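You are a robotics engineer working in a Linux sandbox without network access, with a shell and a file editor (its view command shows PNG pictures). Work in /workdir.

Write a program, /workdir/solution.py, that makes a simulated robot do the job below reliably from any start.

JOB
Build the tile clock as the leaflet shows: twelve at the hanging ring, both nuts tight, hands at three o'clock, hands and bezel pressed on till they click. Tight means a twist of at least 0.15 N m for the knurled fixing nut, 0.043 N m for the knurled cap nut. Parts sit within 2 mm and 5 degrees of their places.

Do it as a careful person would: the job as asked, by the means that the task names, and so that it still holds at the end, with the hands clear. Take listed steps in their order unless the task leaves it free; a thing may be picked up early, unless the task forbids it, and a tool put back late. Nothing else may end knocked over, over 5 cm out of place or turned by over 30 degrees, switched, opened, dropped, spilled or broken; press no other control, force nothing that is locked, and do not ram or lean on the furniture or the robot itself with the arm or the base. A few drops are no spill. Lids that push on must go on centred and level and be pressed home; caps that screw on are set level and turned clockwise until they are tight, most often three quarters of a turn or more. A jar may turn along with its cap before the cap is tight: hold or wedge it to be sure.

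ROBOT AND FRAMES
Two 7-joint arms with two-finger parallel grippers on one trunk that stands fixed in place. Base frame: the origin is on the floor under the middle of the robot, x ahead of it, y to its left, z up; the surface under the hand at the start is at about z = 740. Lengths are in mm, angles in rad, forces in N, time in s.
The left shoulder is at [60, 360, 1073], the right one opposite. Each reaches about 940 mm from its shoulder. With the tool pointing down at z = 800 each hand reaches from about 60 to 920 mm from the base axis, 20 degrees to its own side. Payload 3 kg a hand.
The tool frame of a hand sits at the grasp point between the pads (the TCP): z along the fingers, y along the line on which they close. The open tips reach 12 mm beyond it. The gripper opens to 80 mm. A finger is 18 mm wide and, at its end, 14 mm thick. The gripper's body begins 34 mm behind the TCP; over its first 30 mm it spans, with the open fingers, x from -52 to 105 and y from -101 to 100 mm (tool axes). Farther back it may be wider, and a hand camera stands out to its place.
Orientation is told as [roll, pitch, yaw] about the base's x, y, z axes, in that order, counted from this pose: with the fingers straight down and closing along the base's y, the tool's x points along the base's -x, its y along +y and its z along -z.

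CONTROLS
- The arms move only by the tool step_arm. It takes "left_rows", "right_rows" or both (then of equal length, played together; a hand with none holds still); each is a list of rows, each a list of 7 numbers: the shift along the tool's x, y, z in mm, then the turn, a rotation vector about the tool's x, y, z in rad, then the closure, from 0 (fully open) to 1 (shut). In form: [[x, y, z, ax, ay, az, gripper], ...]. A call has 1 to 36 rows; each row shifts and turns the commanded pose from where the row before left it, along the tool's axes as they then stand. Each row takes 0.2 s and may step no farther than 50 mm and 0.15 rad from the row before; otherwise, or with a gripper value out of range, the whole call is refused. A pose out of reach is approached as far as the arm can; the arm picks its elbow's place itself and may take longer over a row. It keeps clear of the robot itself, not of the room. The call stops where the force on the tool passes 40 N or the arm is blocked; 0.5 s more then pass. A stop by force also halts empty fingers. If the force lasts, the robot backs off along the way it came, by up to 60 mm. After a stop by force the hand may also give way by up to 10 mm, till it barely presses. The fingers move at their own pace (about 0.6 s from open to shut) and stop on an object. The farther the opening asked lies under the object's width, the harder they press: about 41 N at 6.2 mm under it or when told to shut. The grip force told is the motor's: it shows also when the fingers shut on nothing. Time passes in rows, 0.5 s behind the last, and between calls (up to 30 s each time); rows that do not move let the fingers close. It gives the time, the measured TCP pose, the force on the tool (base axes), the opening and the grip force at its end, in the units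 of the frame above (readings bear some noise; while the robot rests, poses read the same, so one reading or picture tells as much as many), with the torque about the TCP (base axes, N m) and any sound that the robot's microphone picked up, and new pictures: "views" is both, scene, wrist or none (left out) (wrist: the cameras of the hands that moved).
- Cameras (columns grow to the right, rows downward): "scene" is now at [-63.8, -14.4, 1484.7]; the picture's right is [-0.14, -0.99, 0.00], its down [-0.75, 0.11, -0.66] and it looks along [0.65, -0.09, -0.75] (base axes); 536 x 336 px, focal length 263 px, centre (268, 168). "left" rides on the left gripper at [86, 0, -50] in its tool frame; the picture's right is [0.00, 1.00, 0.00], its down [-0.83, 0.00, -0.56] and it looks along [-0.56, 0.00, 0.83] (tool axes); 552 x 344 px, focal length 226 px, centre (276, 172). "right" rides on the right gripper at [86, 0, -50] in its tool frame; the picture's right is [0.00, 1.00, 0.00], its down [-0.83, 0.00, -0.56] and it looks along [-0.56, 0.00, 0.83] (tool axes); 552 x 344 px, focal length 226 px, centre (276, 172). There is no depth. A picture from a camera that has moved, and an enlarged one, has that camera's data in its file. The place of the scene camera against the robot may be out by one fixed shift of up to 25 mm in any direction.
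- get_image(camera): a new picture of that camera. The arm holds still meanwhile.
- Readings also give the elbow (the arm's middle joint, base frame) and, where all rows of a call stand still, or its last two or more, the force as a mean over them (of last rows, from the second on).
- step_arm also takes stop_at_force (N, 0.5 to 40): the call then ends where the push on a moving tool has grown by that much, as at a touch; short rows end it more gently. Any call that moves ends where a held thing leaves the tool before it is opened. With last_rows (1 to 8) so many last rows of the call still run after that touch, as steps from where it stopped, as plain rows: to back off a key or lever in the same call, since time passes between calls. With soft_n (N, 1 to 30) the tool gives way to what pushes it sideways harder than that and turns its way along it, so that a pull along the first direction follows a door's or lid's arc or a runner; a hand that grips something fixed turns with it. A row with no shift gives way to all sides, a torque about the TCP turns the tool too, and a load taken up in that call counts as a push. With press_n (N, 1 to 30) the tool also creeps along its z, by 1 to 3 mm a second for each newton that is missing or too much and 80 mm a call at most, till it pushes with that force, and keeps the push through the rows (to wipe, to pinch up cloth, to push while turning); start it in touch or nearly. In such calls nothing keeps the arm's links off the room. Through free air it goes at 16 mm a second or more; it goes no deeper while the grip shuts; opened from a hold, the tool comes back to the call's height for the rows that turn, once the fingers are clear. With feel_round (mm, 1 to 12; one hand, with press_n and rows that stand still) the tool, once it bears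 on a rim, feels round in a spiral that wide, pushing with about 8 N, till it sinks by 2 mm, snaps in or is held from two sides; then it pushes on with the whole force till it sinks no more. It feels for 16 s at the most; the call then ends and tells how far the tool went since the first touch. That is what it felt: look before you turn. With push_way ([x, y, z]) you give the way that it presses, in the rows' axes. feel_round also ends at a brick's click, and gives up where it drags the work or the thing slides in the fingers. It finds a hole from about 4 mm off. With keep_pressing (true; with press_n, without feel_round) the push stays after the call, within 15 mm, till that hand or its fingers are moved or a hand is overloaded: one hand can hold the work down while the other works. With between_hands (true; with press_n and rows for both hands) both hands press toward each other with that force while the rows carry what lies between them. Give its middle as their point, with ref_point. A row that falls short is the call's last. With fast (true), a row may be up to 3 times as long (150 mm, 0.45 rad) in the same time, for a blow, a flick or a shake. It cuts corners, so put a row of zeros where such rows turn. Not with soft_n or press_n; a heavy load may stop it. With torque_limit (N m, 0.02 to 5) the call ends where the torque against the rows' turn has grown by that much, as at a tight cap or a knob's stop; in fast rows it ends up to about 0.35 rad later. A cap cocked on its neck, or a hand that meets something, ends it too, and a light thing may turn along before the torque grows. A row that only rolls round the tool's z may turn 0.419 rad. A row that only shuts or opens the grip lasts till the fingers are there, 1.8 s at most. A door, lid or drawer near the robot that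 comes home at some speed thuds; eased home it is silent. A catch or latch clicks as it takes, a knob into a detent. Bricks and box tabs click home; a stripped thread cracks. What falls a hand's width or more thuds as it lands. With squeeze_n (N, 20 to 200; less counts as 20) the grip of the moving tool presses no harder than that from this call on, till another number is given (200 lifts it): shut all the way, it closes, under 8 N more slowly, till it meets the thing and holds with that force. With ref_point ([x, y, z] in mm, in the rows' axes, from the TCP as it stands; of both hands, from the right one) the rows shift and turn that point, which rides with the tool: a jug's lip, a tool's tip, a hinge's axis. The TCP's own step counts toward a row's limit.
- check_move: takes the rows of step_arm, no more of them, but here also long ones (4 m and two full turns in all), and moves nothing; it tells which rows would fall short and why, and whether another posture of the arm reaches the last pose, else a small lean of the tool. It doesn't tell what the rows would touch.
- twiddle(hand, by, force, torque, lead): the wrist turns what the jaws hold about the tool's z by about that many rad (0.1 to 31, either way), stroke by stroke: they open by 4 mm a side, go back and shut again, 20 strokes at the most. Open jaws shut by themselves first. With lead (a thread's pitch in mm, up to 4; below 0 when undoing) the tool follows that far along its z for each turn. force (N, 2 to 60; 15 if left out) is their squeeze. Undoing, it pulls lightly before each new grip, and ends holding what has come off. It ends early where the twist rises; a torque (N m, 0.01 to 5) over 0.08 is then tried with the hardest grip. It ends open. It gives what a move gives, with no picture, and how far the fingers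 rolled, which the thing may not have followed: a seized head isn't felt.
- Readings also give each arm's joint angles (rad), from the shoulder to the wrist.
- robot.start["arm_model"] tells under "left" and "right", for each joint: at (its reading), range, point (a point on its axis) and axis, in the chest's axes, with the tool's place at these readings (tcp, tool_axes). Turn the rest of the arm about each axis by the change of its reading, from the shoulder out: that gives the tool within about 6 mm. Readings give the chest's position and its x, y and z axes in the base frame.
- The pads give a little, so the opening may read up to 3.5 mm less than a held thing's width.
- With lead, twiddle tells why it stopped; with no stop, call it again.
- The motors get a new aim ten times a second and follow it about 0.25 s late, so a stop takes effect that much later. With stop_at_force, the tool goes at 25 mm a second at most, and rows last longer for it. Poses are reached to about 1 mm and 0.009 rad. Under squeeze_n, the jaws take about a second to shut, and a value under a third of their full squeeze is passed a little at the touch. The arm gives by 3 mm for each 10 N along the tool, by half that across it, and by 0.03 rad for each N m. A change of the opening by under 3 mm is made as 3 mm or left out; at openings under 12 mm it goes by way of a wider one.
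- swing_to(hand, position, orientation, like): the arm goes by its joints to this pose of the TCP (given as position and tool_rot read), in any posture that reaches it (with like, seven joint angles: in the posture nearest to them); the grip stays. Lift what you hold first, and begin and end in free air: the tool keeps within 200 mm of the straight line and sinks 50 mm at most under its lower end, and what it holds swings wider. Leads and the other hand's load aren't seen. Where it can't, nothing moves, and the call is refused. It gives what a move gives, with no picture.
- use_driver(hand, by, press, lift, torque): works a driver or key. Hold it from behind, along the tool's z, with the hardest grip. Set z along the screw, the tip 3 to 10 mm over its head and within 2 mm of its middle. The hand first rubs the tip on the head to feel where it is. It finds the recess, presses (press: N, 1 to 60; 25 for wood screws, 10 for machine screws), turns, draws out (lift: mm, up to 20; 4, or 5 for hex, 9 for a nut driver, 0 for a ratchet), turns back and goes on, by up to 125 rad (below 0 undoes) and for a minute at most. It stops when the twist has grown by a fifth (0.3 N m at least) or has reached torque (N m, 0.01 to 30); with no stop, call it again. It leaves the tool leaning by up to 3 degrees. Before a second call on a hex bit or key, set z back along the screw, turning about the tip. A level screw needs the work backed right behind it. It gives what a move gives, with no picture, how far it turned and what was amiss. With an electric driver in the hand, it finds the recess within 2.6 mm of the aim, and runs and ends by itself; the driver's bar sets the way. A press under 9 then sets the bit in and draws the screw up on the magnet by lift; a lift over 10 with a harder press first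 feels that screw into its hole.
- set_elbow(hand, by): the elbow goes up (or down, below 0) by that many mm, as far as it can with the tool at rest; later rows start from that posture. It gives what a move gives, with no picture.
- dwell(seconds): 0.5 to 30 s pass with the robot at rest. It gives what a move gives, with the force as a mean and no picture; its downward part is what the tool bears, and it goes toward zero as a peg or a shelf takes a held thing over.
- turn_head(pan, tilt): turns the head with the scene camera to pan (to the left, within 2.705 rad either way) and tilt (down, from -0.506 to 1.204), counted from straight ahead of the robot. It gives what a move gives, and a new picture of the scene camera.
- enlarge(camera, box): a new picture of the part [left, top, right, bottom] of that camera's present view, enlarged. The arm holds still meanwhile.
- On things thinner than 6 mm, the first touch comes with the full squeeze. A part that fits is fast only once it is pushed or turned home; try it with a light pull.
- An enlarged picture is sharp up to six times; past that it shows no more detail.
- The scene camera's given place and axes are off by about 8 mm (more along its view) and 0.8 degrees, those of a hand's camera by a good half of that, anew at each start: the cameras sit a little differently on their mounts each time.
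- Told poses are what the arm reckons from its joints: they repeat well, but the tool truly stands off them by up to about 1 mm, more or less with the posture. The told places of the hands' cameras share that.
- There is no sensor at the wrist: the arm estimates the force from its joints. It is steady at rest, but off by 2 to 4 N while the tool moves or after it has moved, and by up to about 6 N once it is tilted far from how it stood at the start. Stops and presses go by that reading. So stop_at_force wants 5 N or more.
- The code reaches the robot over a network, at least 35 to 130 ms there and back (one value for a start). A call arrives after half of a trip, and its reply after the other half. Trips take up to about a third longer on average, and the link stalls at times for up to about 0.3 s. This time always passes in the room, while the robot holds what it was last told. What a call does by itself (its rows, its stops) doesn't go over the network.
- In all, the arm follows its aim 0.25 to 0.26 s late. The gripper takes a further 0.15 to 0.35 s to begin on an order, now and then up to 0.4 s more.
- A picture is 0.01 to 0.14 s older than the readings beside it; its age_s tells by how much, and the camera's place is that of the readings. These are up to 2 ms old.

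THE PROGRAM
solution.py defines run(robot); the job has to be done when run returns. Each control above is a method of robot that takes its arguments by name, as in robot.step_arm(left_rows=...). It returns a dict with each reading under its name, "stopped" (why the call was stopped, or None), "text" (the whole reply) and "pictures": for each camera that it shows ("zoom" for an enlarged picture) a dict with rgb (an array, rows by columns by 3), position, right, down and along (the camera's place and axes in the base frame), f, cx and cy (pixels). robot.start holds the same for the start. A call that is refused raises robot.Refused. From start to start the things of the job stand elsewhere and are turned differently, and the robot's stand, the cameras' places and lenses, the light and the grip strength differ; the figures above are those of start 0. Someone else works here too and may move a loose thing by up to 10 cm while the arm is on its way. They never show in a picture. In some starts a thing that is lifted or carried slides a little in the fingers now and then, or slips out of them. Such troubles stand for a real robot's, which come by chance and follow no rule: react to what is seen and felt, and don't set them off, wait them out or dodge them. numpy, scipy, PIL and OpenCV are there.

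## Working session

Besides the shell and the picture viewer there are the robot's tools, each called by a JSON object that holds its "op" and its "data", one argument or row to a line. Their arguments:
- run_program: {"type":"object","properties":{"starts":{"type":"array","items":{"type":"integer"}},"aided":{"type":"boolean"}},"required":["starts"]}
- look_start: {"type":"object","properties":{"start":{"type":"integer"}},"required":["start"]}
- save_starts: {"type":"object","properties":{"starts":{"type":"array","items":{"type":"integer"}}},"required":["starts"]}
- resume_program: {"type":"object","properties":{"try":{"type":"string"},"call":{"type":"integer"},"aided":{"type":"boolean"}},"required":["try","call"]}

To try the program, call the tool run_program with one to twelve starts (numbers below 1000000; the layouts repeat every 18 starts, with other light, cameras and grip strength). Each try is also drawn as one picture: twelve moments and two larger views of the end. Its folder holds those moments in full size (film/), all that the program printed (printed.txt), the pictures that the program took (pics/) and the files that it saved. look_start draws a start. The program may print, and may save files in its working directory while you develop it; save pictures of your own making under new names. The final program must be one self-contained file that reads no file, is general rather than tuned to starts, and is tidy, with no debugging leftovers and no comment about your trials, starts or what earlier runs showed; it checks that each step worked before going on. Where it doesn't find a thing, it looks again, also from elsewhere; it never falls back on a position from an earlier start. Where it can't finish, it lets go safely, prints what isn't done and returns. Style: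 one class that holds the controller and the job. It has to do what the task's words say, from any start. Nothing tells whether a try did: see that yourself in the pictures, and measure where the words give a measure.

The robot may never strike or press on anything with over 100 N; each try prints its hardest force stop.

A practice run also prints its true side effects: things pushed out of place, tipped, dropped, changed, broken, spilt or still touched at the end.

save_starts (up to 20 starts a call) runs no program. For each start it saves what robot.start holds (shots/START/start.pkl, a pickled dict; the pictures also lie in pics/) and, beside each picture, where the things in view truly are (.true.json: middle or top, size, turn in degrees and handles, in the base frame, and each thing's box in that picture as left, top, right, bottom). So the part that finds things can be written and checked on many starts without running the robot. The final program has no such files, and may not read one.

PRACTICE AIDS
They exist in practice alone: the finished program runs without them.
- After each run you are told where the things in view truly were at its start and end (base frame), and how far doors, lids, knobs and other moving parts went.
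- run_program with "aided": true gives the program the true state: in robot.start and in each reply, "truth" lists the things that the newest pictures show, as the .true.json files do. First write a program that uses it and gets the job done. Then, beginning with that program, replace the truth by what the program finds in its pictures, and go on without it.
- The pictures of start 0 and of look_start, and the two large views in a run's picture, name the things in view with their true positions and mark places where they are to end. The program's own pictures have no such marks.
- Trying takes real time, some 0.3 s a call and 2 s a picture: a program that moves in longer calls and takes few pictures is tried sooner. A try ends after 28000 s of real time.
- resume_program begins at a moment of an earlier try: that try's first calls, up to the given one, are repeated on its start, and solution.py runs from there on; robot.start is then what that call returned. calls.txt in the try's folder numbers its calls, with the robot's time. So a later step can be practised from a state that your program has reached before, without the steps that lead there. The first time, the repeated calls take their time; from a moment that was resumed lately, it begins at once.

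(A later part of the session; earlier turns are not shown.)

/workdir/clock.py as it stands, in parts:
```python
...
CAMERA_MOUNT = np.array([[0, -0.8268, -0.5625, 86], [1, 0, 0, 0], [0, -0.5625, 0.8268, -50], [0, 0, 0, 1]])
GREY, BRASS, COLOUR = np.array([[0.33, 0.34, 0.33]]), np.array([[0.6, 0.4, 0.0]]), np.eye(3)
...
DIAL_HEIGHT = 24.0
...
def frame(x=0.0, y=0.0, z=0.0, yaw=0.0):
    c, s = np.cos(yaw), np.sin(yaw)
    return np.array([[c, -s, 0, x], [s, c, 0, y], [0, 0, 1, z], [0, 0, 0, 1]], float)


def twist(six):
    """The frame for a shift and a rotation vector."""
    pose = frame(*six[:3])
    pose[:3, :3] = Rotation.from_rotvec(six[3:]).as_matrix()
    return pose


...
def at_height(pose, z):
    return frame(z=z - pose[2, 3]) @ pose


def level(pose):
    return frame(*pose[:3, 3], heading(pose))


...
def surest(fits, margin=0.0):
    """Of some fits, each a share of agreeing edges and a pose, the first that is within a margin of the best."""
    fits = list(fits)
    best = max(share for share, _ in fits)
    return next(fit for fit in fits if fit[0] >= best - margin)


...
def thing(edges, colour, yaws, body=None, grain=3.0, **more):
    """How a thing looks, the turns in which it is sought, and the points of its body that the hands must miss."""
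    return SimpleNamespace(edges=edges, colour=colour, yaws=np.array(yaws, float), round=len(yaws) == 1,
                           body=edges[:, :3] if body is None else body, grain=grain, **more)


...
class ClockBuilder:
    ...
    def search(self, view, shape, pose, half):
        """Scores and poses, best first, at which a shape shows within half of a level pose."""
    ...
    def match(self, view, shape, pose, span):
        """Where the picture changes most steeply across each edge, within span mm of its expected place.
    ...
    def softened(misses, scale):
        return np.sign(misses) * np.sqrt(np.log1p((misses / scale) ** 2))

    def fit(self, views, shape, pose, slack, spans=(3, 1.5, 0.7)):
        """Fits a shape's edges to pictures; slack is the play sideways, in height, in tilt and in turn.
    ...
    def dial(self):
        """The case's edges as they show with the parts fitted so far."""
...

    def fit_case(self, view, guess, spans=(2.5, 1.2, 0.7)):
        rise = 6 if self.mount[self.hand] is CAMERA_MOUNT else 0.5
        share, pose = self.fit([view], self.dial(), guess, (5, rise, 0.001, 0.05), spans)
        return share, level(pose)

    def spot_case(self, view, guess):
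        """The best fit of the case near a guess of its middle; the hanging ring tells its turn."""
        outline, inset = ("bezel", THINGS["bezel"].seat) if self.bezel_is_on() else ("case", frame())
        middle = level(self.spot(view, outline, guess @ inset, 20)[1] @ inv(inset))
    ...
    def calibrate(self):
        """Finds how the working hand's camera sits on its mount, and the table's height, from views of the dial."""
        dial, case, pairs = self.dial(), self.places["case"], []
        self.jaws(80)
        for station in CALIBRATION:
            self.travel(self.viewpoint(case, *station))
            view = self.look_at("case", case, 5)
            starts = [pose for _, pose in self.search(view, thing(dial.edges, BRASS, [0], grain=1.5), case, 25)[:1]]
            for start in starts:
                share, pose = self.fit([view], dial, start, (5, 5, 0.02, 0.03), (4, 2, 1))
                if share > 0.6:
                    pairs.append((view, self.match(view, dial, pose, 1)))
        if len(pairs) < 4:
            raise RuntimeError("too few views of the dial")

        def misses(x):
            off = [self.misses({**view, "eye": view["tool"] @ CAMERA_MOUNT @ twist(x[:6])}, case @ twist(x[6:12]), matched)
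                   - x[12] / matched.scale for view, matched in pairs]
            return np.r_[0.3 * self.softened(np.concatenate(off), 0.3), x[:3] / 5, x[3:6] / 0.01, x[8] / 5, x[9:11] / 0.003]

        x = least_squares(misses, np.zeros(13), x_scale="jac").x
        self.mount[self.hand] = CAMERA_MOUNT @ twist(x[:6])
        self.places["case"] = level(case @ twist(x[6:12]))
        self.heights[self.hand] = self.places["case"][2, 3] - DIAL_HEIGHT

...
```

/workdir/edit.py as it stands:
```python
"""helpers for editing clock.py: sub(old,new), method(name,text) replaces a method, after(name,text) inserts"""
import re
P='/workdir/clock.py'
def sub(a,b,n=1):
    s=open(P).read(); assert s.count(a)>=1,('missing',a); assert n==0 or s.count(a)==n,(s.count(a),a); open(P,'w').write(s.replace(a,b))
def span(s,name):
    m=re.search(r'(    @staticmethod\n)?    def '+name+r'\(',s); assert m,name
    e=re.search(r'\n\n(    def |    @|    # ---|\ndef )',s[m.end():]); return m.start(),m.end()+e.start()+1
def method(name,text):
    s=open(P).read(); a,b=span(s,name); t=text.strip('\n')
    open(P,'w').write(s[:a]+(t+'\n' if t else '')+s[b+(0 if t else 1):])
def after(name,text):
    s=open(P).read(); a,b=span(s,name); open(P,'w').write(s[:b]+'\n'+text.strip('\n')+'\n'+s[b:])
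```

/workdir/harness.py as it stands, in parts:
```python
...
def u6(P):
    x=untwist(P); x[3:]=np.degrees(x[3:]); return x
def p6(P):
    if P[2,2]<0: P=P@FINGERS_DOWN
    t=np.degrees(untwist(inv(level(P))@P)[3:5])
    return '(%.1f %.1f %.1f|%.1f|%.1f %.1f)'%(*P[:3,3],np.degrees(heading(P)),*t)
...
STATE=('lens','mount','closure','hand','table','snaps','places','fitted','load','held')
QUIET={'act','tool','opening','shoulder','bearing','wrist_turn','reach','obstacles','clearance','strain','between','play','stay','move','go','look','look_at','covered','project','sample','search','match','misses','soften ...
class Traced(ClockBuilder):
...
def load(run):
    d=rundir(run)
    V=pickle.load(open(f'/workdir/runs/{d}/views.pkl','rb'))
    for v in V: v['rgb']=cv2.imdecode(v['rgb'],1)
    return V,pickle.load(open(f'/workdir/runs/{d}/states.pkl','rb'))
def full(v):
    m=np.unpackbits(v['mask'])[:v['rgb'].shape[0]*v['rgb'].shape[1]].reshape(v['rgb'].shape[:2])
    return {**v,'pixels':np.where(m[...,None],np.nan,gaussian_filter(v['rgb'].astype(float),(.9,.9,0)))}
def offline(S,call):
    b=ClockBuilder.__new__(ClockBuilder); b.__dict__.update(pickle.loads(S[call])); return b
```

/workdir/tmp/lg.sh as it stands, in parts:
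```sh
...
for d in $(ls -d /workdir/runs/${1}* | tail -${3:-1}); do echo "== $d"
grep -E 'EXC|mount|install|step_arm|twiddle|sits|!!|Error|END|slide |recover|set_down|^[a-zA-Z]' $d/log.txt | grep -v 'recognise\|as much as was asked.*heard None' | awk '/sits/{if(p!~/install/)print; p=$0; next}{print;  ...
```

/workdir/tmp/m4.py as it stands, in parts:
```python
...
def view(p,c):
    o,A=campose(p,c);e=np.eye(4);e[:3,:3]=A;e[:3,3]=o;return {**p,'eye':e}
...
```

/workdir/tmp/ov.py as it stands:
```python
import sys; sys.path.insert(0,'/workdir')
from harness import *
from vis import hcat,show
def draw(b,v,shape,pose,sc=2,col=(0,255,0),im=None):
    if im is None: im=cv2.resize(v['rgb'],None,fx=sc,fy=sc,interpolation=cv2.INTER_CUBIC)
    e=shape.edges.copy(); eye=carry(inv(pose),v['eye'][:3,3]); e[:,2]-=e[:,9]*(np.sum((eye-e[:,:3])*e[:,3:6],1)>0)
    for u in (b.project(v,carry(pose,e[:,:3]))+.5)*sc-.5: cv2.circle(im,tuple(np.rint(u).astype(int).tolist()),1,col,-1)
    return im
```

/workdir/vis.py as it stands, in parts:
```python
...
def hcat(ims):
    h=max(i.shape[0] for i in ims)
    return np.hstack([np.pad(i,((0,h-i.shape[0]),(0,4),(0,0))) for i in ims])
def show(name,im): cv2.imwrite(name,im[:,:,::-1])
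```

View /workdir/tmp/a.png

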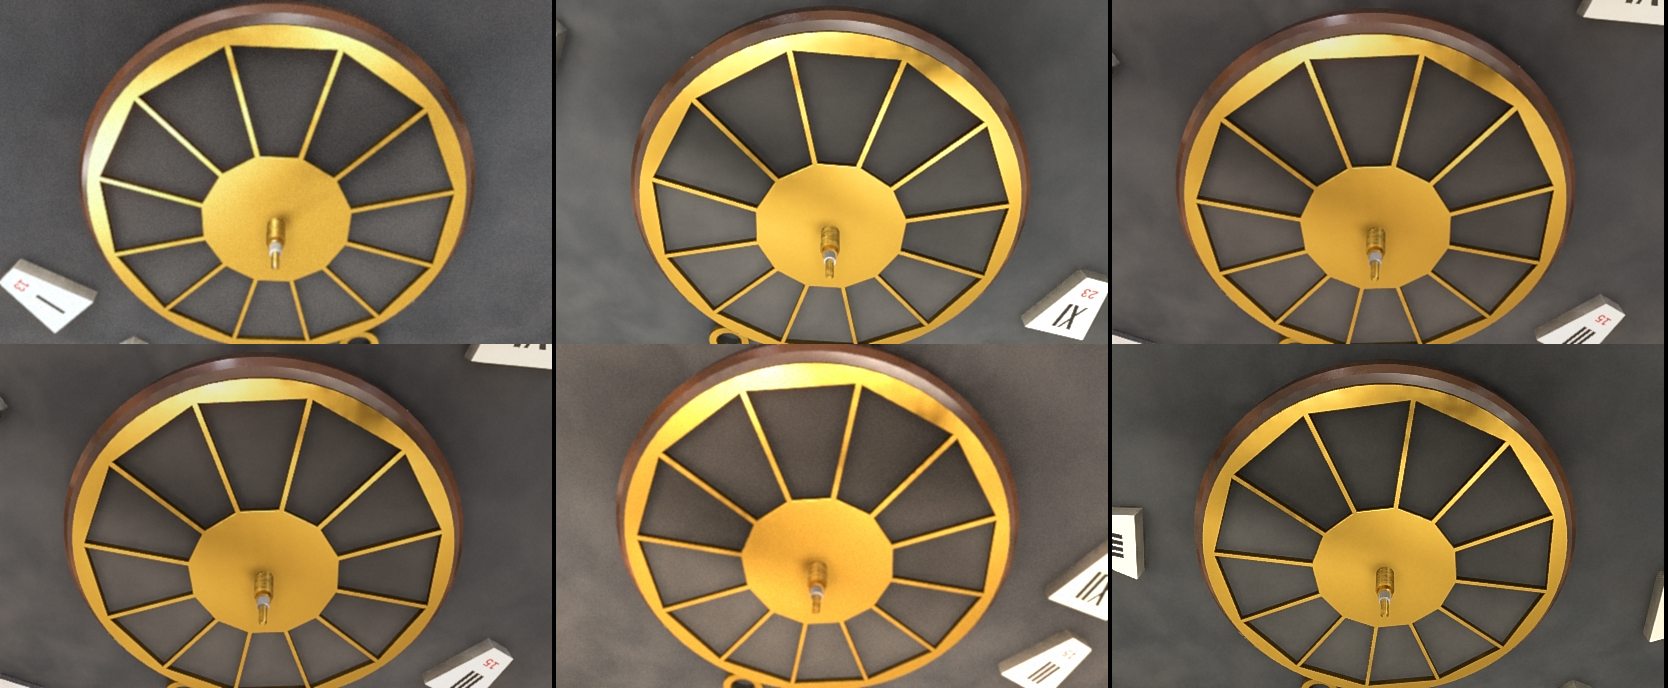

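```bash
cd /workdir; cat > tmp/t1.py <<'EOF'
import sys; sys.path.insert(0,'/workdir/tmp')
from ov import *
for s in range(0,18):
    S=pickle.load(open(f'/workdir/shots/{s}/start.pkl','rb')); out=[]
    for h in HANDS:
        p=S['pictures'][h]; T=frame(*S[h+'_position']); T[:3,:3]=Rotation.from_euler('xyz',S[h+'_tool_rot']).as_matrix(); T=T@FINGERS_DOWN
        E=frame(*p['position']); E[:3,:3]=np.array([p['right'],p['down'],p['along']]).T
        out.append(str(u6(inv(T@CAMERA_MOUNT)@E).round(1))+' f%.0f'%p['f'])
    print(s,*out)
for run,ids in (('040_2',range(8,14)),('040_7',range(2,8)),('040_8',range(2,8)),('040_9',range(2,8))):
    V,S=load(run)
    for i in ids:
        v=full(V[i]); b=offline(S,v['call']-1); case=b.places['case']; d=b.dial()
        fits=[]
        for sc,p in b.search(v,THINGS['case'],at_height(case,764),25)[:1]:
            p=level(b.fit([v],THINGS['case'],p,(5,5,.02,.001),(4,2,1))[1])
            fits=[b.fit([v],d,p@frame(yaw=t),(5,5,.02,.03),(4,2,1)) for t in (0,-.03,.03)]
        print(run,i,[(round(float(f[0]),2)) for f in fits],p6(surest(fits)[1]) if fits else '',p6(case))
EOF
python3 tmp/t1.py
```

```text
0 [-0.7  1.8 -1.2  0.   0.1 -0. ] f226 [ 0.4 -1.6  0.2 -0.   0.1 -0.1] f226
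1 [ 0.5  0.  -2.2  0.  -0.  -0.1] f226 [-0.1  0.3  0.7 -0.  -0.  -0.1] f226
2 [-0.7  0.3 -2.1 -0.   0.  -0. ] f226 [ 0.7 -0.   0.6 -0.   0.  -0.1] f226
3 [-0.2 -0.  -2.4  0.   0.  -0. ] f226 [ 0.5  0.1  0.8  0.  -0.1 -0. ] f226
4 [ 0.6  1.  -1.  -0.1  0.   0. ] f226 [-0.4 -1.1 -0.  -0.1  0.   0. ] f226
5 [-0.3  1.5 -0.8  0.  -0.   0.1] f226 [-0.1 -0.9 -0.   0.  -0.   0. ] f226
6 [-0.5  0.3 -2.2  0.1 -0.  -0.1] f226 [ 0.7 -0.4  0.8  0.  -0.  -0.1] f226
7 [ 0.5  0.7 -1.2  0.  -0.1  0.1] f226 [-0.8 -0.9  0.2  0.  -0.1  0. ] f226
8 [-0.4  1.6 -0.9  0.1 -0.1 -0. ] f226 [-0.1 -0.8 -0.2  0.  -0.1 -0.1] f226
9 [-0.2  1.8 -1.1  0.1  0.  -0. ] f226 [-0.1 -1.4  0.1  0.1 -0.1  0. ] f226
10 [-0.6  1.1 -1.6 -0.  -0.   0. ] f226 [ 0.5 -1.   0.3  0.  -0.  -0. ] f226
11 [ 1.   1.2 -2.   0.1  0.   0.1] f226 [-0.7 -0.1  0.7  0.1 -0.   0.2] f226
12 [-0.2  1.8 -1.  -0.1  0.  -0. ] f226 [-0.5 -1.4  0.1 -0.   0.  -0. ] f226
13 [ 1.4  1.  -1.8  0.  -0.   0. ] f226 [-0.6 -0.3  0.8 -0.   0.   0.1] f226
14 [ 0.3  1.5 -1.1  0.1  0.   0. ] f226 [-0.4 -0.9  0.   0.   0.   0.1] f226
15 [ 1.1  1.2 -1.9 -0.   0.1  0. ] f226 [-1.2 -0.6  0.8 -0.   0.   0. ] f226
16 [-0.4 -0.  -2.3  0.  -0.1  0. ] f226 [ 0.6 -0.3  0.8  0.  -0.   0. ] f226
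17 [-0.5  2.  -1.4 -0.1 -0.   0. ] f226 [ 0.1 -1.6  0.1 -0.1 -0.  -0. ] f226
040_2 8 [0.19, 0.19, 0.19] (617.2 -16.1 772.5|-7.7|1.1 0.6) (623.5 -19.9 764.0|-6.6|0.0 0.0)
040_2 9 [0.26, 0.97, 0.91] (622.6 -19.8 770.9|-6.1|-0.8 0.1) (623.5 -19.9 764.0|-6.6|0.0 0.0)
040_2 10 [0.22, 0.17, 0.22] (617.8 -19.7 766.6|-5.9|0.1 0.5) (623.5 -19.9 764.0|-6.6|0.0 0.0)
040_2 11 [0.16, 0.18, 0.21] (614.9 -22.5 768.7|-5.2|-1.1 0.9) (623.5 -19.9 764.0|-6.6|0.0 0.0)
040_2 12 [0.15, 0.16, 0.15] (620.1 -19.3 766.4|-7.5|-0.7 1.4) (623.5 -19.9 764.0|-6.6|0.0 0.0)
040_2 13 [0.21, 0.19, 0.19] (616.5 -19.4 767.6|-6.3|0.6 0.0) (623.5 -19.9 764.0|-6.6|0.0 0.0)
040_7 2 [1.0, 1.0, 1.0] (600.0 -68.4 767.6|-6.3|0.3 0.1) (596.8 -68.7 757.2|-6.5|0.0 0.0)
040_7 3 [1.0, 1.0, 1.0] (607.6 -76.6 768.0|-6.3|-0.3 0.3) (596.8 -68.7 757.2|-6.5|0.0 0.0)
040_7 4 [0.99, 0.99, 0.99] (605.6 -63.2 767.9|-6.3|0.2 -0.3) (596.8 -68.7 757.2|-6.5|0.0 0.0)
040_7 5 [0.98, 0.98, 0.98] (605.0 -62.5 764.9|-6.1|0.1 -0.4) (596.8 -68.7 757.2|-6.5|0.0 0.0)
040_7 6 [0.99, 0.98, 0.99] (601.4 -68.0 769.6|-6.5|0.3 0.1) (596.8 -68.7 757.2|-6.5|0.0 0.0)
040_7 7 [0.31, 0.34, 0.98] (600.1 -68.7 767.9|-6.3|0.4 0.1) (596.8 -68.7 757.2|-6.5|0.0 0.0)
040_8 2 [0.19, 0.19, 0.18] (621.9 -63.2 773.8|-1.5|0.2 1.1) (622.5 -55.6 764.8|1.0|0.0 0.0)
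040_8 3 [0.23, 0.16, 0.17] (625.4 -63.2 767.4|1.4|-0.4 1.0) (622.5 -55.6 764.8|1.0|0.0 0.0)
040_8 4 [0.2, 0.19, 0.15] (624.6 -56.7 772.3|0.6|0.2 0.8) (622.5 -55.6 764.8|1.0|0.0 0.0)
040_8 5 [0.22, 0.21, 0.19] (619.8 -54.5 769.2|0.8|-0.3 -0.2) (622.5 -55.6 764.8|1.0|0.0 0.0)
040_8 6 [0.15, 0.18, 0.19] (632.8 -60.2 767.5|1.9|-0.7 0.3) (622.5 -55.6 764.8|1.0|0.0 0.0)
040_8 7 [0.12, 0.12, 0.13] (622.3 -54.8 767.6|3.8|-0.5 0.3) (622.5 -55.6 764.8|1.0|0.0 0.0)
040_9 2 [0.89, 0.9, 0.91] (731.8 -58.6 763.6|-1.5|-0.3 0.6) (730.1 -51.4 754.2|-1.3|0.0 0.0)
040_9 3 [0.97, 0.97, 0.97] (730.8 -52.3 763.6|-1.7|-0.1 -0.2) (730.1 -51.4 754.2|-1.3|0.0 0.0)
040_9 4 [0.82, 0.82, 0.83] (727.3 -59.4 764.0|-1.5|0.2 0.6) (730.1 -51.4 754.2|-1.3|0.0 0.0)
040_9 5 [0.91, 0.9, 0.93] (726.6 -59.3 764.0|-1.7|0.1 0.4) (730.1 -51.4 754.2|-1.3|0.0 0.0)
040_9 6 [0.87, 0.85, 0.88] (732.3 -58.2 763.1|-1.5|-0.2 0.6) (730.1 -51.4 754.2|-1.3|0.0 0.0)
040_9 7 [0.91, 0.89, 0.91] (732.2 -58.4 764.0|-1.5|-0.3 0.5) (730.1 -51.4 754.2|-1.3|0.0 0.0)
```

```bash
cd /workdir; cat > tmp/e.py <<'EOF'
import sys; sys.path.insert(0,'/workdir')
from edit import *
after('fit_case','''
    def sweep_dial(self, view, guess):
        """Fits the dial freely, for a camera whose place is not yet known well enough to trust distances."""
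        dial = thing(self.dial().edges, BRASS, (-0.03, -0.015, 0, 0.015, 0.03), grain=1.5)
        starts = [found for rise in range(-20, 21, 4) for found in self.search(view, dial, frame(z=rise) @ guess, 30)[:1]]
        return self.fit([view], dial, surest(starts or [(0, guess)])[1], (5, 5, 0.02, 0.03), (4, 2, 1))
''')
method('fit_case','''
    def fit_case(self, view, guess, spans=(2.5, 1.2, 0.7)):
        if self.mount[self.hand] is CAMERA_MOUNT:
            share, pose = self.sweep_dial(view, guess)
        else:
            share, pose = self.fit([view], self.dial(), guess, (5, 0.5, 0.001, 0.05), spans)
        return share, level(pose)
''')
sub('''            starts = [pose for _, pose in self.search(view, thing(dial.edges, BRASS, [0], grain=1.5), case, 25)[:1]]
            for start in starts:
                share, pose = self.fit([view], dial, start, (5, 5, 0.02, 0.03), (4, 2, 1))
                if share > 0.6:
                    pairs.append((view, self.match(view, dial, pose, 1)))
''','''            share, pose = self.sweep_dial(view, case)
            if share > 0.6:
                pairs.append((view, self.match(view, dial, pose, 1)))
''')
sub('''        dial, case, pairs = self.dial(), self.places["case"], []''','''        dial, case, pairs = self.dial(), at_height(self.places["case"], self.table + DIAL_HEIGHT), []''')
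EOF
python3 tmp/e.py
cat > tmp/t1.py <<'EOF'
import sys; sys.path.insert(0,'/workdir/tmp')
from ov import *
for run,ids in (('040_2',range(2,8)),('040_2',range(8,14)),('040_7',range(2,8)),('040_8',range(2,8)),('040_9',range(2,8)),('040_3',range(2,8)),('040_3',range(8,14)),('040_6',range(8,14))):
    V,S=load(run); pairs=[]; sh=[]; t=time.time()
    for i in ids:
        v=full(V[i]); b=offline(S,v['call']-1); case=at_height(b.places['case'],764); d=b.dial()
        share,pose=b.sweep_dial(v,case); sh.append('%.2f z%.0f'%(share,pose[2,3])); pairs.append((v,b.match(v,d,pose,1)))
    print(run,sh,round(time.time()-t,1))
    for free in (0,1):
        def raw(x):
            return np.concatenate([b.misses({**view,'f':view['f']*(1+x[13]*free),"eye": view["tool"] @ CAMERA_MOUNT @ twist(x[:6])}, case @ twist(x[6:12]), m)- x[12] / m.scale for view, m in pairs])
        def misses(x): return np.r_[0.3 * b.softened(raw(x), 0.3), x[:3] / 5, x[3:6] / 0.01, x[8] / 5, x[9:11] / 0.003,x[13]/.03]
        x = least_squares(misses, np.zeros(14), x_scale="jac").x
        print('   ',x[:3],np.degrees(x[3:6]),p6(case@twist(x[6:12])),'bias %.2f f %.4f'%(x[12],x[13]),'med %.3f'%np.median(abs(raw(x))))
EOF
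python3 tmp/t1.py
```

```text
040_2 ['1.00 z765', '0.99 z765', '0.99 z765', '0.99 z766', '1.00 z764', '0.98 z765'] 1.2
    [ 2.6  -1.72 -0.79] [ 0.25 -0.32 -0.24] (623.5 -19.9 764.0|-6.6|-0.0 0.0) bias -0.18 f 0.0000 med 0.139
    [ 2.6  -1.72 -0.68] [ 0.25 -0.32 -0.23] (623.5 -19.9 764.0|-6.6|-0.0 0.0) bias -0.18 f -0.0005 med 0.139
040_2 ['0.98 z771', '0.96 z771', '0.97 z771', '0.97 z770', '0.88 z771', '0.96 z771'] 1.2
    [ 2.77 -2.17  5.87] [ 0.69 -0.57  0.14] (623.5 -20.0 763.7|-6.5|0.1 0.0) bias -0.45 f 0.0000 med 0.113
    [ 2.77 -2.18  6.08] [ 0.7  -0.57  0.14] (623.5 -20.0 763.7|-6.5|0.0 0.0) bias -0.44 f -0.0011 med 0.113
040_7 ['1.00 z768', '1.00 z768', '0.99 z768', '0.98 z765', '0.99 z770', '0.98 z768'] 1.2
    [-3.16  2.39  6.04] [ 0.07 -0.34 -0.13] (606.7 -69.9 764.2|-6.4|0.0 -0.0) bias -0.26 f 0.0000 med 0.114
    [-3.16  2.37  6.51] [ 0.08 -0.34 -0.13] (606.7 -69.9 764.1|-6.4|0.0 -0.0) bias -0.26 f -0.0024 med 0.113
040_8 ['1.00 z776', '0.99 z777', '0.99 z776', '0.98 z774', '1.00 z777', '1.00 z777'] 1.2
    [-3.41 -5.49 11.61] [ 0.07  0.39 -0.01] (631.2 -59.8 763.9|1.0|-0.1 0.1) bias -0.26 f 0.0000 med 0.151
    [-3.42 -5.5  11.75] [ 0.07  0.39 -0.01] (631.2 -59.8 763.8|1.0|-0.1 0.1) bias -0.26 f -0.0008 med 0.150
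040_9 ['0.90 z763', '0.97 z764', '0.81 z763', '0.91 z764', '0.87 z763', '0.91 z764'] 1.2
    [ 4.15 -2.93 -0.04] [-0.38 -0.09  0.31] (729.0 -55.7 763.0|-2.1|-0.0 0.1) bias -0.54 f 0.0000 med 0.116
    [ 4.13 -2.95  0.39] [-0.38 -0.09  0.31] (729.0 -55.7 763.0|-2.1|0.0 0.1) bias -0.54 f -0.0022 med 0.117
040_3 ['1.00 z765', '1.00 z765', '0.99 z765', '0.98 z767', '1.00 z763', '0.98 z765'] 1.2
    [ 3.65 -4.65 -1.79] [ 0.08 -0.26 -0.08] (631.6 -83.5 763.8|2.7|-0.1 -0.0) bias -0.16 f 0.0000 med 0.146
    [ 3.64 -4.66 -1.44] [ 0.09 -0.25 -0.08] (631.6 -83.5 763.7|2.7|-0.1 -0.0) bias -0.16 f -0.0017 med 0.145
040_3 ['1.00 z764', '1.00 z765', '1.00 z765', '0.99 z763', '1.00 z766', '0.99 z765'] 1.2
    [0.51 0.07 2.86] [-0.5  -0.08  0.01] (631.8 -83.7 763.6|3.1|-0.1 -0.0) bias -0.18 f 0.0000 med 0.151
    [0.5  0.06 3.19] [-0.5  -0.08  0.01] (631.8 -83.7 763.5|3.1|-0.1 -0.0) bias -0.18 f -0.0017 med 0.150
040_6 ['1.00 z768', '1.00 z768', '1.00 z768', '0.99 z765', '1.00 z769', '0.99 z768'] 1.2
    [-2.56 -0.8   6.58] [-0.38  0.1  -0.62] (585.1 -61.3 763.2|-2.8|-0.1 0.1) bias -0.16 f 0.0000 med 0.110
    [-2.56 -0.81  6.78] [-0.37  0.1  -0.62] (585.1 -61.3 763.2|-2.8|-0.1 0.1) bias -0.16 f -0.0010 med 0.111
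```

```bash
cd /workdir; sed -i 's|x\[:3\] / 5, x\[3:6\] / 0.01|x[:3] / 8, x[3:6] / 0.01|' clock.py; cat > tmp/seg.sh <<'EOF'
# seg.sh run fromcall tocall : detailed log between two call numbers
r=$(echo $1 | sed -E 's/_([0-9])/_start\1/'); d=/workdir/runs/$r; [ -d $d ] || d=$(ls -d /workdir/runs/${r}* | tail -1)
awk -v a=$2 -v b=$3 '{if(match($0,/#[0-9]+/)) c=substr($0,RSTART+1,RLENGTH-1)+0} c>=a&&c<=b' $d/log.txt | grep -v 'travel (\|read v\|release\|fetch\|track_case$\|check_load$\|glance\|sink\|sweep_dial' | sed -e 's/ q \[.*//' -e 's/| row [0-9]* ([a-z]* hand): the force on the tool changed by as much as was asked.*| heard/|/' -e "s/step_arm {'stop_at_force': 7}/stop/" -e 's/^ *//' -e 's/ d (.*//' | uniq | cut -c1-${4:-140}
EOF
for s in 3 4 5; do grep -n 'install bezel' runs/040_start$s/log.txt | head -2; done; n=$(grep 'install bezel' runs/040_start5/log.txt | head -1 | sed -E 's/ *#([0-9]+).*/\1/'); bash tmp/seg.sh 040_5 $n $((n+45))
```

```text
1176: #683 t1092 r1025 L install bezel
1233: #717 t1147 r1080 L install bezel
903: #554 t839 r792 L install bezel
960: #591 t894 r830 L install bezel
866: #487 t756 r759 L install bezel
922: #520 t806 r798 R install bezel
#487 t756 r759 L install bezel
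sits bezel False (66.8 -453.5 -19.0|6.0|-0.1 -0.2)
plan 0.65 right (-47.5 82.3 20.0|30.0|0.0 0.0)
#491 t763 r763 R pick bezel (-47.5 82.3 20.0|30.0|0.0 0.0)
fit [v143] bezel 0.89 (630.1 -530.3 740.9|0.0|-0.0 -0.2)
fit [v143] bezel 0.89 (630.1 -530.3 740.9|-0.0|-0.0 -0.2)
identify v143 bezel
lower (582.6 -448.0 774.9|30.0|0.0 0.0) -> 0.33
fit [v143 v144] bezel 0.89 (630.0 -530.2 740.8|-0.0|-0.1 -0.2)
fit [v143 v144] bezel 0.89 (630.0 -530.2 740.8|-0.0|-0.2 -0.2)
lower (582.5 -447.9 760.8|30.0|0.0 0.0) -> -0.02
settle (582.1 -448.1 760.7|30.0|0.0 -0.2) err [-0.4  -0.17 -0.12]
held (0.7 -95.0 -19.8|-29.9|-0.2 -0.1) w 17.10 43.00
#501 t776 r771 R offer (-0.0 -0.0 -4.0|60.0|0.0 0.0)
#501 t776 r771 R convey (516.7 -64.6 779.5|83.9|0.2 -0.1)
fit [v145] shape 0.49 (611.0 -74.7 764.2|-5.9|0.0 0.0)
fit [v145] case 0.71 (611.1 -74.7 764.6|-6.0|0.2 -0.5)
fit [v145] shape 0.47 (610.9 -74.7 764.3|-5.8|-0.0 0.0)
fit [v145] shape 0.29 (610.9 -74.9 765.2|-8.4|0.0 -0.0)
fit [v145] shape 0.47 (611.0 -74.8 764.3|-5.9|0.0 0.0)
!! track_case the case is not where it was (516.8 -64.4 825.3|83.7|0.3 0.3) [0.272, 0.428, 0.286, 2.229, -0.239, 0.522, -0.717] 
bezel: the case is not where it was
#503 t781 r779 R recover bezel
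#503 t781 r779 R let_go
#504 t784 r781 R set_down (340.0 -60.0 739.9|53.8|0.0 0.0)
#504 t784 r781 R convey (245.6 -50.3 760.1|83.7|0.2 -0.1)
#506 stop (245.3 -49.7 760.5|83.7|-0.1 -0.2) F [0.7, -0.6, -2.4] w 17.10 | None 
lower (245.6 -50.3 758.1|83.7|0.2 -0.1) -> 2.44
#509 t794 r790 R seek case
#513 t801 r793 R scan [case] False
#514 t801 r793 R recognise case (608.4 -73.4 763.9|-0.0|0.0 0.0) False
fit [v147] case 0.82 (611.3 -73.8 763.6|0.0|-0.0 0.0)
fit [v147] shape 0.86 (611.3 -73.7 763.6|-5.9|-0.0 0.0)
identify v147 case
-> case
-> []
#515 t801 r795 R seek bezel
#518 t806 r797 R scan [bezel] True
#519 t806 r798 R recognise bezel (339.9 -58.5 739.9|-0.0|0.0 0.0) True
fit [v149] bezel 0.92 (339.4 -59.1 740.2|0.0|0.2 -0.0)
identify v149 bezel
-> bezel
-> []
#520 t806 r798 R install bezel
sits bezel False (-271.9 -13.4 -19.4|5.9|0.2 -0.0)
plan 0.75 left (-89.3 -32.5 20.0|-70.0|0.0 0.0)
#523 t810 r800 L pick bezel (-89.3 -32.5 20.0|-70.0|0.0 0.0)
fit [v150] bezel 0.92 (339.6 -59.3 740.6|-0.0|0.0 -0.1)
fit [v150] bezel 0.91 (339.6 -59.3 740.6|-0.0|-0.0 -0.1)
identify v150 bezel
lower (250.3 -91.8 774.6|-70.0|0.0 0.0) -> -1.24
fit [v150 v151] bezel 0.88 (339.6 -59.3 740.7|-0.0|0.0 -0.1)
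lower (250.3 -91.8 760.7|-70.0|0.0 0.0) -> 0.61
settle (250.5 -91.8 761.3|-70.4|0.2 -0.1) err [ 0.17 -0.04  0.61]
held (-1.0 95.0 -19.6|70.5|-0.0 0.1) w 16.00 42.90
```

```bash
cd /workdir; cat > tmp/t1.py <<'EOF'
import sys; sys.path.insert(0,'/workdir/tmp')
from ov import *
V,S=load('040_5'); v=full(V[145]); b=offline(S,v['call']); 
a=draw(b,v,b.dial(),b.places['case'],sc=1)
V4,S4=load('040_4')
ids=[v['id'] for v in V4 if v['call']>556][:12]
print([(i,V4[i]['call']) for i in ids])
v=full(V4[ids[2]]); b=offline(S4,v['call']); c=draw(b,v,b.dial(),b.places['case'],sc=1)
show('/workdir/tmp/a.png',hcat([a,c]))
EOF
python3 tmp/t1.py; bash tmp/seg.sh 040_4 554 740 | grep -v '^fit\|identify\|^->\|recognise\|scan\|settle' | head -70
```

```text
[(146, 562), (147, 564), (148, 571), (149, 582), (150, 583), (151, 590), (152, 591), (153, 599), (154, 601), (155, 606), (156, 616), (157, 617)]
#554 t839 r792 L install bezel
sits bezel False (-16.5 -528.6 -19.6|-1.2|0.1 0.0)
plan 0.69 right (-47.5 82.3 20.0|30.0|0.0 0.0)
#558 t846 r795 R pick bezel (-47.5 82.3 20.0|30.0|0.0 0.0)
lower (594.8 -495.2 774.6|30.0|0.0 0.0) -> -0.10
lower (594.8 -495.3 760.7|30.0|0.0 0.0) -> 0.09
held (0.7 -95.0 -20.4|-29.5|0.2 0.4) w 17.30 33.80
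#569 t859 r803 R offer (0.0 -0.0 -4.0|60.0|0.0 0.0)
#569 t859 r803 R convey (553.2 -50.1 778.9|90.7|-0.4 -0.2)
!! track_case the case is not where it was (553.1 -51.4 828.1|90.8|-0.3 -0.4) [0.246, 0.501, 0.304, 2.098, -0.262, 0.569, -0.848] 
bezel: the case is not where it was
#571 t866 r810 R recover bezel
#571 t866 r810 R let_go
#572 t868 r811 R set_down (400.0 0.0 739.7|61.3|0.0 0.0)
#572 t868 r811 R convey (304.9 -2.1 759.4|90.8|-0.4 -0.2)
#574 stop (305.2 -1.6 760.3|90.5|-0.7 -0.3) F [0.3, 0.5, -0.9] w 17.30 | None 
lower (304.9 -2.1 757.4|90.8|-0.4 -0.2) -> 2.92
#577 t878 r819 R seek case
#583 t884 r823 R seek bezel
#591 t894 r830 L install bezel
sits bezel False (-247.9 55.4 -19.0|-1.6|0.0 0.2)
plan 0.71 right (-89.3 32.5 20.0|70.0|0.0 0.0)
#593 t897 r831 R pick bezel (-89.3 32.5 20.0|70.0|0.0 0.0)
lower (310.8 32.6 774.7|70.0|0.0 0.0) -> 0.25
lower (310.8 32.6 760.7|70.0|0.0 0.0) -> -0.41
held (0.0 -95.0 -19.6|-69.8|-0.4 0.2) w 16.10 34.30
#604 t912 r841 R offer (0.0 -0.0 -4.0|20.0|0.0 0.0)
#604 t912 r841 R convey (553.8 -50.0 779.1|91.4|-0.0 -0.5)
!! track_case the case is not where it was (552.9 -49.2 828.4|91.2|-0.3 -0.4) [0.508, 0.478, 0.052, 2.101, -0.04, 0.553, -1.004] 
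bezel: the case is not where it was
#606 t916 r847 R recover bezel
#606 t916 r847 R let_go
#607 t918 r849 R set_down (400.0 0.0 739.7|21.9|0.0 0.0)
#607 t918 r849 R convey (305.0 -3.1 759.2|91.7|-0.0 -0.5)
#609 stop (305.1 -2.7 760.8|91.6|-0.4 -0.9) F [-0.3, 0.3, -0.9] w 16.10 | None 
lower (305.0 -3.1 757.2|91.7|-0.0 -0.5) -> 3.58
#612 t929 r857 R seek case
#617 t933 r862 R seek bezel
#625 t942 r868 L install bezel
sits bezel False (-248.0 54.6 -19.1|-1.6|0.1 0.2)
plan 0.71 right (-89.3 32.5 20.0|70.0|0.0 0.0)
#627 t946 r871 R pick bezel (-89.3 32.5 20.0|70.0|0.0 0.0)
lower (310.9 32.5 774.8|70.0|0.0 0.0) -> -0.79
lower (310.9 32.5 760.8|70.0|0.0 0.0) -> 0.52
held (-0.5 -95.0 -20.2|-70.0|-0.5 0.0) w 17.40 33.90
#639 t961 r882 R offer (0.0 -0.0 -4.0|20.0|0.0 0.0)
#639 t961 r882 R convey (553.8 -49.9 780.0|91.6|0.2 -0.4)
#640 step_arm {} (440.4 -12.0 831.5|82.8|0.7 0.0) F [-0.6, 0.6, 0.1] w 0.00 | row 11 (right hand): the force on the tool passed its limit at
!! convey stopped in row 11 (right hand): the force on the tool passed its limit at 42 N (the readings are from after the stop); the command
bezel: stopped in row 11 (right hand): the force on the tool passed its limit at 42 N (the readings are from after the stop); the commanded 
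#640 t964 r887 R recover bezel
#640 t964 r887 R let_go
#643 t968 r891 R seek case
#648 t972 r896 R seek bezel
#652 t975 r900 R install bezel
sits bezel False (-198.9 19.3 -9.1|6.6|0.0 -5.9)
plan 0.77 right (-95.0 0.0 20.0|90.0|0.0 0.0)
#652 t975 r900 R pick bezel (-95.0 0.0 20.0|90.0|0.0 0.0)
lower (429.5 -21.3 775.2|90.0|-5.7 0.2) -> 0.49
lower (429.5 -21.3 761.5|90.0|-5.6 0.2) -> 0.07
held (0.2 -95.0 -19.5|-89.7|-0.0 -0.3) w 16.20 33.80
#663 t988 r909 R offer (0.0 0.0 -4.0|0.0|0.0 0.0)
#663 t988 r909 R convey (626.7 -51.8 779.2|83.1|0.3 -0.0)
!! track_case the case is not where it was (626.3 -52.4 828.5|83.2|0.0 0.1) [0.494, 0.62, 0.003, 1.84, -0.005, 0.682, -0.949] 
bezel: the case is not where it was
#665 t992 r913 R recover bezel
#665 t992 r913 R let_go
#666 t994 r915 R set_down (460.0 -60.0 739.7|-6.5|0.0 0.0)
#666 t994 r915 R convey (365.7 -48.9 759.6|83.2|0.3 -0.0)
#668 stop (366.0 -49.5 761.3|83.2|-0.2 -0.1) F [-0.1, -0.6, -1.4] w 16.20 | None 
```

View /workdir/tmp/a.png

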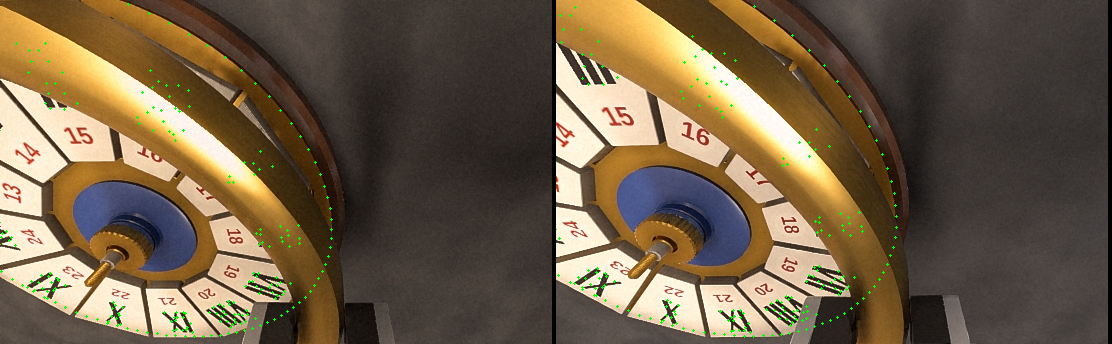

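```bash
cd /workdir; grep -n 'held\|!!\|passed its' runs/040_start3/log.txt | tail -14 | cut -c1-170; echo; n=$(grep 'install washer' runs/040_start6/log.txt | head -1 | sed -E 's/ *#([0-9]+).*/\1/'); bash tmp/seg.sh 040_6 $n $((n+75)) 170 | grep -v 'recognise\|scan\|^->'| head -90
```

```text
1122:    held (0.3 0.0 -12.9|90.0|0.2 -0.1) w 23.00 43.60
1131:     held (0.3 -0.0 -12.8|90.0|0.1 -0.2) w 23.00 44.10
1192:    held (1.1 -95.0 -21.1|-49.5|0.2 -0.0) w 17.00 44.50
1202:     !! track_case the case is not where it was (536.5 -53.6 826.8|71.4|0.0 0.0) [0.375, 0.457, 0.188, 2.155, -0.161, 0.543, -0.564] 
1249:    held (-0.1 -95.0 -19.9|-90.0|-0.2 -0.4) w 17.20 43.80
1259:     !! track_case the case is not where it was (538.5 -51.3 831.9|72.0|-0.2 -0.0) [0.667, 0.445, -0.091, 2.147, 0.07, 0.548, -0.731] 
1306:    held (0.0 -95.0 -20.1|-90.0|-0.0 -0.3) w 16.10 44.00
1316:     !! track_case the case is not where it was (535.4 -51.9 830.3|72.6|0.3 -0.1) [0.665, 0.443, -0.087, 2.155, 0.084, 0.548, -0.752] 
1379:    held (0.1 -95.0 -18.9|-90.1|-0.1 -0.6) w 16.80 43.90
1389:     !! track_case the case is not where it was (585.7 -82.7 829.1|72.2|0.0 0.0) [0.569, 0.506, -0.084, 2.047, 0.072, 0.592, -0.824] 
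1434:    held (0.1 -95.0 -20.8|-29.9|0.0 -0.1) w 17.00 43.50
1444:     !! track_case the case is not where it was (586.5 -81.7 829.8|71.1|-0.0 0.1) [0.374, 0.508, 0.112, 2.044, -0.098, 0.597, -0.688] 
1489:    held (0.3 -95.0 -19.0|-29.7|-0.8 -0.3) w 17.20 44.20
1499:     !! track_case the case is not where it was (585.6 -81.6 831.2|71.3|0.5 0.1) [0.367, 0.506, 0.119, 2.042, -0.093, 0.606, -0.696] 

#450 t557 r491 L install washer
sits washer False (-42.8 364.5 -14.5|10.0|0.3 -0.2)
plan 1.55 left (0.0 0.0 11.5|-60.0|0.0 0.0)
#450 t557 r491 L pick washer (0.0 0.0 11.5|-60.0|0.0 0.0)
fit [v136] washer 0.83 (557.1 307.5 756.2|7.2|0.4 -0.1)
fit [v136] washer 0.81 (557.1 307.5 756.2|7.2|0.1 0.1)
identify v136 washer
lower (557.1 307.5 783.7|-52.8|0.0 0.0) -> 0.63
fit [v136 v137] washer 0.83 (557.1 307.3 755.9|7.2|0.5 -0.0)
fit [v136 v137] washer 0.72 (557.1 307.3 755.9|7.1|1.0 0.8)
lower (557.1 307.3 767.4|-52.8|0.0 0.0) -> -0.11
settle (556.9 307.6 767.3|-52.8|-0.1 -0.1) err [-0.23  0.26 -0.11]
held (0.2 0.0 -11.5|60.0|0.7 -0.0) w 20.10 27.20
#462 t572 r503 L offer (0.0 0.0 8.0|-30.0|0.0 0.0)
#462 t572 r503 L convey (581.6 -58.4 782.7|-92.8|-0.4 -0.6)
fit [v138] shape 0.95 (581.2 -58.6 763.4|-2.9|0.0 0.0)
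fit [v139] washer 0.83 (581.7 -58.3 809.2|-32.9|-0.3 0.2)
fit [v139] washer 0.53 (581.7 -58.4 806.1|-32.9|0.2 0.6)
fit [v139] washer 0.30 (581.9 -58.3 802.3|-32.9|-0.3 0.2)
held (0.3 -0.2 -10.6|60.0|0.6 -0.0) w 20.10 26.70
lower (581.5 -58.2 795.4|-92.8|-0.3 -0.5) -> -0.54
settle (581.5 -58.4 794.9|-92.7|-0.5 -0.7) err [-0.04 -0.18 -0.54]
#467 stop (581.6 -58.6 784.4|-92.7|-0.6 -0.7) F [-0.6, -0.7, 0.2] w 20.10 | None 
lower (581.5 -58.4 779.9|-92.7|-0.5 -0.7) -> 4.46
#468 stop (582.0 -58.9 784.4|-92.7|-0.5 -0.7) F [-0.9, -0.6, 0.6] w 20.10 | None 
lower (581.6 -58.6 779.9|-92.7|-0.6 -0.7) -> 4.46
fit [v140] washer 0.62 (581.6 -59.4 773.7|-32.7|-0.1 0.4)
fit [v140] washer 0.48 (581.7 -59.3 771.2|-32.7|-0.6 0.0)
fit [v140] washer 0.36 (581.6 -59.2 767.6|-32.7|-0.5 -0.1)
held (0.4 -0.3 -10.7|60.0|0.8 0.3) w 20.10 27.10
#470 step_arm {'press_n': 8, 'feel_round': 2} (582.7 -59.4 784.2|-92.9|-0.4 -0.2) F [-2.1, 0.2, -0.4] w 19.60 | row 4 (left hand): it sank and bears again, or is held fro
#470 t587 r527 L convey (581.5 -58.1 782.1|-92.8|-0.2 -0.8)
fit [v141] shape 0.95 (581.4 -58.7 763.3|-2.8|0.0 0.0)
fit [v142] washer 0.74 (581.6 -58.7 808.1|-32.8|-0.1 0.0)
fit [v142] washer 0.52 (581.6 -58.7 805.0|-32.8|0.1 0.3)
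fit [v142] washer 0.26 (581.6 -58.7 801.6|-32.8|0.1 0.0)
held (0.3 -0.3 -11.0|60.0|0.7 0.3) w 19.60 27.20
lower (581.7 -58.2 795.8|-92.8|-0.1 -0.8) -> -1.23
settle (581.6 -58.1 796.4|-92.8|-0.2 -0.7) err [-0.1   0.11  0.57]
#476 stop (582.5 -58.5 784.2|-92.8|-0.2 -0.7) F [-1.2, 0.5, -0.5] w 19.60 | None 
lower (581.6 -58.1 780.3|-92.8|-0.2 -0.7) -> 3.87
#477 stop (582.2 -58.4 784.2|-92.8|-0.2 -0.7) F [-1.4, -0.5, -0.4] w 19.60 | None 
lower (582.5 -58.5 780.3|-92.8|-0.2 -0.7) -> 3.87
fit [v143] washer 0.62 (581.9 -58.9 773.2|-32.8|-0.0 0.2)
fit [v143] washer 0.33 (581.9 -58.9 770.1|-32.8|0.1 0.3)
fit [v143] washer 0.48 (581.6 -58.9 768.2|-32.8|0.2 0.2)
held (0.3 -0.2 -11.0|60.0|0.8 0.4) w 19.60 26.90
#479 step_arm {'press_n': 8, 'feel_round': 3} (581.4 -58.4 784.4|-93.0|0.3 -1.2) F [-0.5, -0.9, -0.5] w 19.60 | row 4 (left hand): it sank and bears again, or is held fro
#479 t598 r545 L convey (581.6 -58.2 782.4|-92.8|-0.0 -0.9)
fit [v144] shape 0.95 (581.5 -58.8 763.1|-2.8|-0.0 0.0)
fit [v145] washer 0.83 (581.1 -58.4 807.8|-32.9|-0.1 0.1)
fit [v145] washer 0.53 (581.1 -58.5 804.7|-32.9|0.2 0.2)
fit [v145] washer 0.33 (580.9 -58.4 800.7|-32.9|-0.3 -0.1)
held (0.3 -0.3 -10.9|60.0|0.7 0.4) w 19.60 27.30
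lower (581.8 -58.3 795.6|-92.8|0.0 -0.8) -> 0.43
settle (581.3 -58.0 796.1|-92.5|-0.1 -0.7) err [-0.46  0.32  0.53]
#486 stop (582.2 -59.4 784.4|-92.5|-0.1 -0.7) F [-2.3, -1.4, -1.7] w 19.60 | None 
lower (581.3 -58.0 780.1|-92.5|-0.1 -0.7) -> 4.33
#487 stop (582.0 -59.2 784.4|-92.5|-0.1 -0.7) F [-1.9, -1.2, -1.9] w 19.60 | None 
lower (582.2 -59.4 780.1|-92.5|-0.1 -0.7) -> 4.33
fit [v146] washer 0.60 (581.7 -59.6 773.5|-32.4|-0.2 0.2)
fit [v146] washer 0.40 (581.7 -59.6 770.6|-32.4|-0.3 0.2)
fit [v146] washer 0.35 (581.4 -59.6 767.1|-32.4|-0.0 -0.0)
held (0.3 -0.3 -10.9|60.0|0.6 0.5) w 19.60 26.90
#489 step_arm {'press_n': 8, 'feel_round': 4} (582.5 -59.6 784.3|-92.6|-0.2 -0.7) F [-1.3, -1.7, -0.9] w 19.60 | row 4 (left hand): it sank and bears again, or is held fr
!! offer the washer does not go in (582.5 -59.6 784.3|-92.6|-0.2 -0.7) [0.489, 0.785, 0.202, 1.702, -0.209, 0.672, -0.817] 
washer: the washer does not go in
#489 t611 r566 L recover washer
#489 t611 r566 L let_go
#490 t612 r569 L set_down (460.0 60.0 739.2|-32.7|0.0 0.0)
#490 t612 r569 L convey (460.2 60.4 750.1|-92.6|0.2 -0.8)
#492 stop (459.5 60.5 752.5|-92.6|0.4 -0.8) F [-0.7, -2.7, 0.1] w 19.60 | row 7 (left hand): the force on the tool passed its limit at 40 N (the readings are from after t
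lower (460.2 60.4 748.1|-92.6|0.2 -0.8) -> 4.35
#495 t622 r577 L seek board
fit [v148] board 1.00 (556.3 307.2 739.7|7.2|-0.0 -0.0)
identify v148 board
#501 t628 r581 L seek case
fit [v150] case 0.79 (582.6 -58.1 763.6|-0.0|0.0 0.0)
fit [v150] case 0.51 (578.8 -60.4 764.1|0.0|0.0 -0.1)
fit [v150] shape 0.83 (582.6 -58.2 763.4|-2.9|-0.0 0.0)
fit [v150] shape 0.82 (582.6 -58.2 763.4|-2.9|-0.0 0.0)
fit [v150] shape 0.83 (582.6 -58.2 763.4|-2.9|-0.0 0.0)
identify v150 case
#508 t636 r588 R seek washer
fit [v152] washer 1.00 (463.2 58.7 732.0|-0.0|0.2 0.2)
identify v152 washer
#516 t647 r595 L install washer
sits washer False (-125.2 110.7 -39.4|2.9|0.2 0.2)
plan 1.08 left (0.0 0.0 11.5|-60.0|0.0 0.0)
#516 t647 r595 L pick washer (0.0 0.0 11.5|-60.0|0.0 0.0)
```

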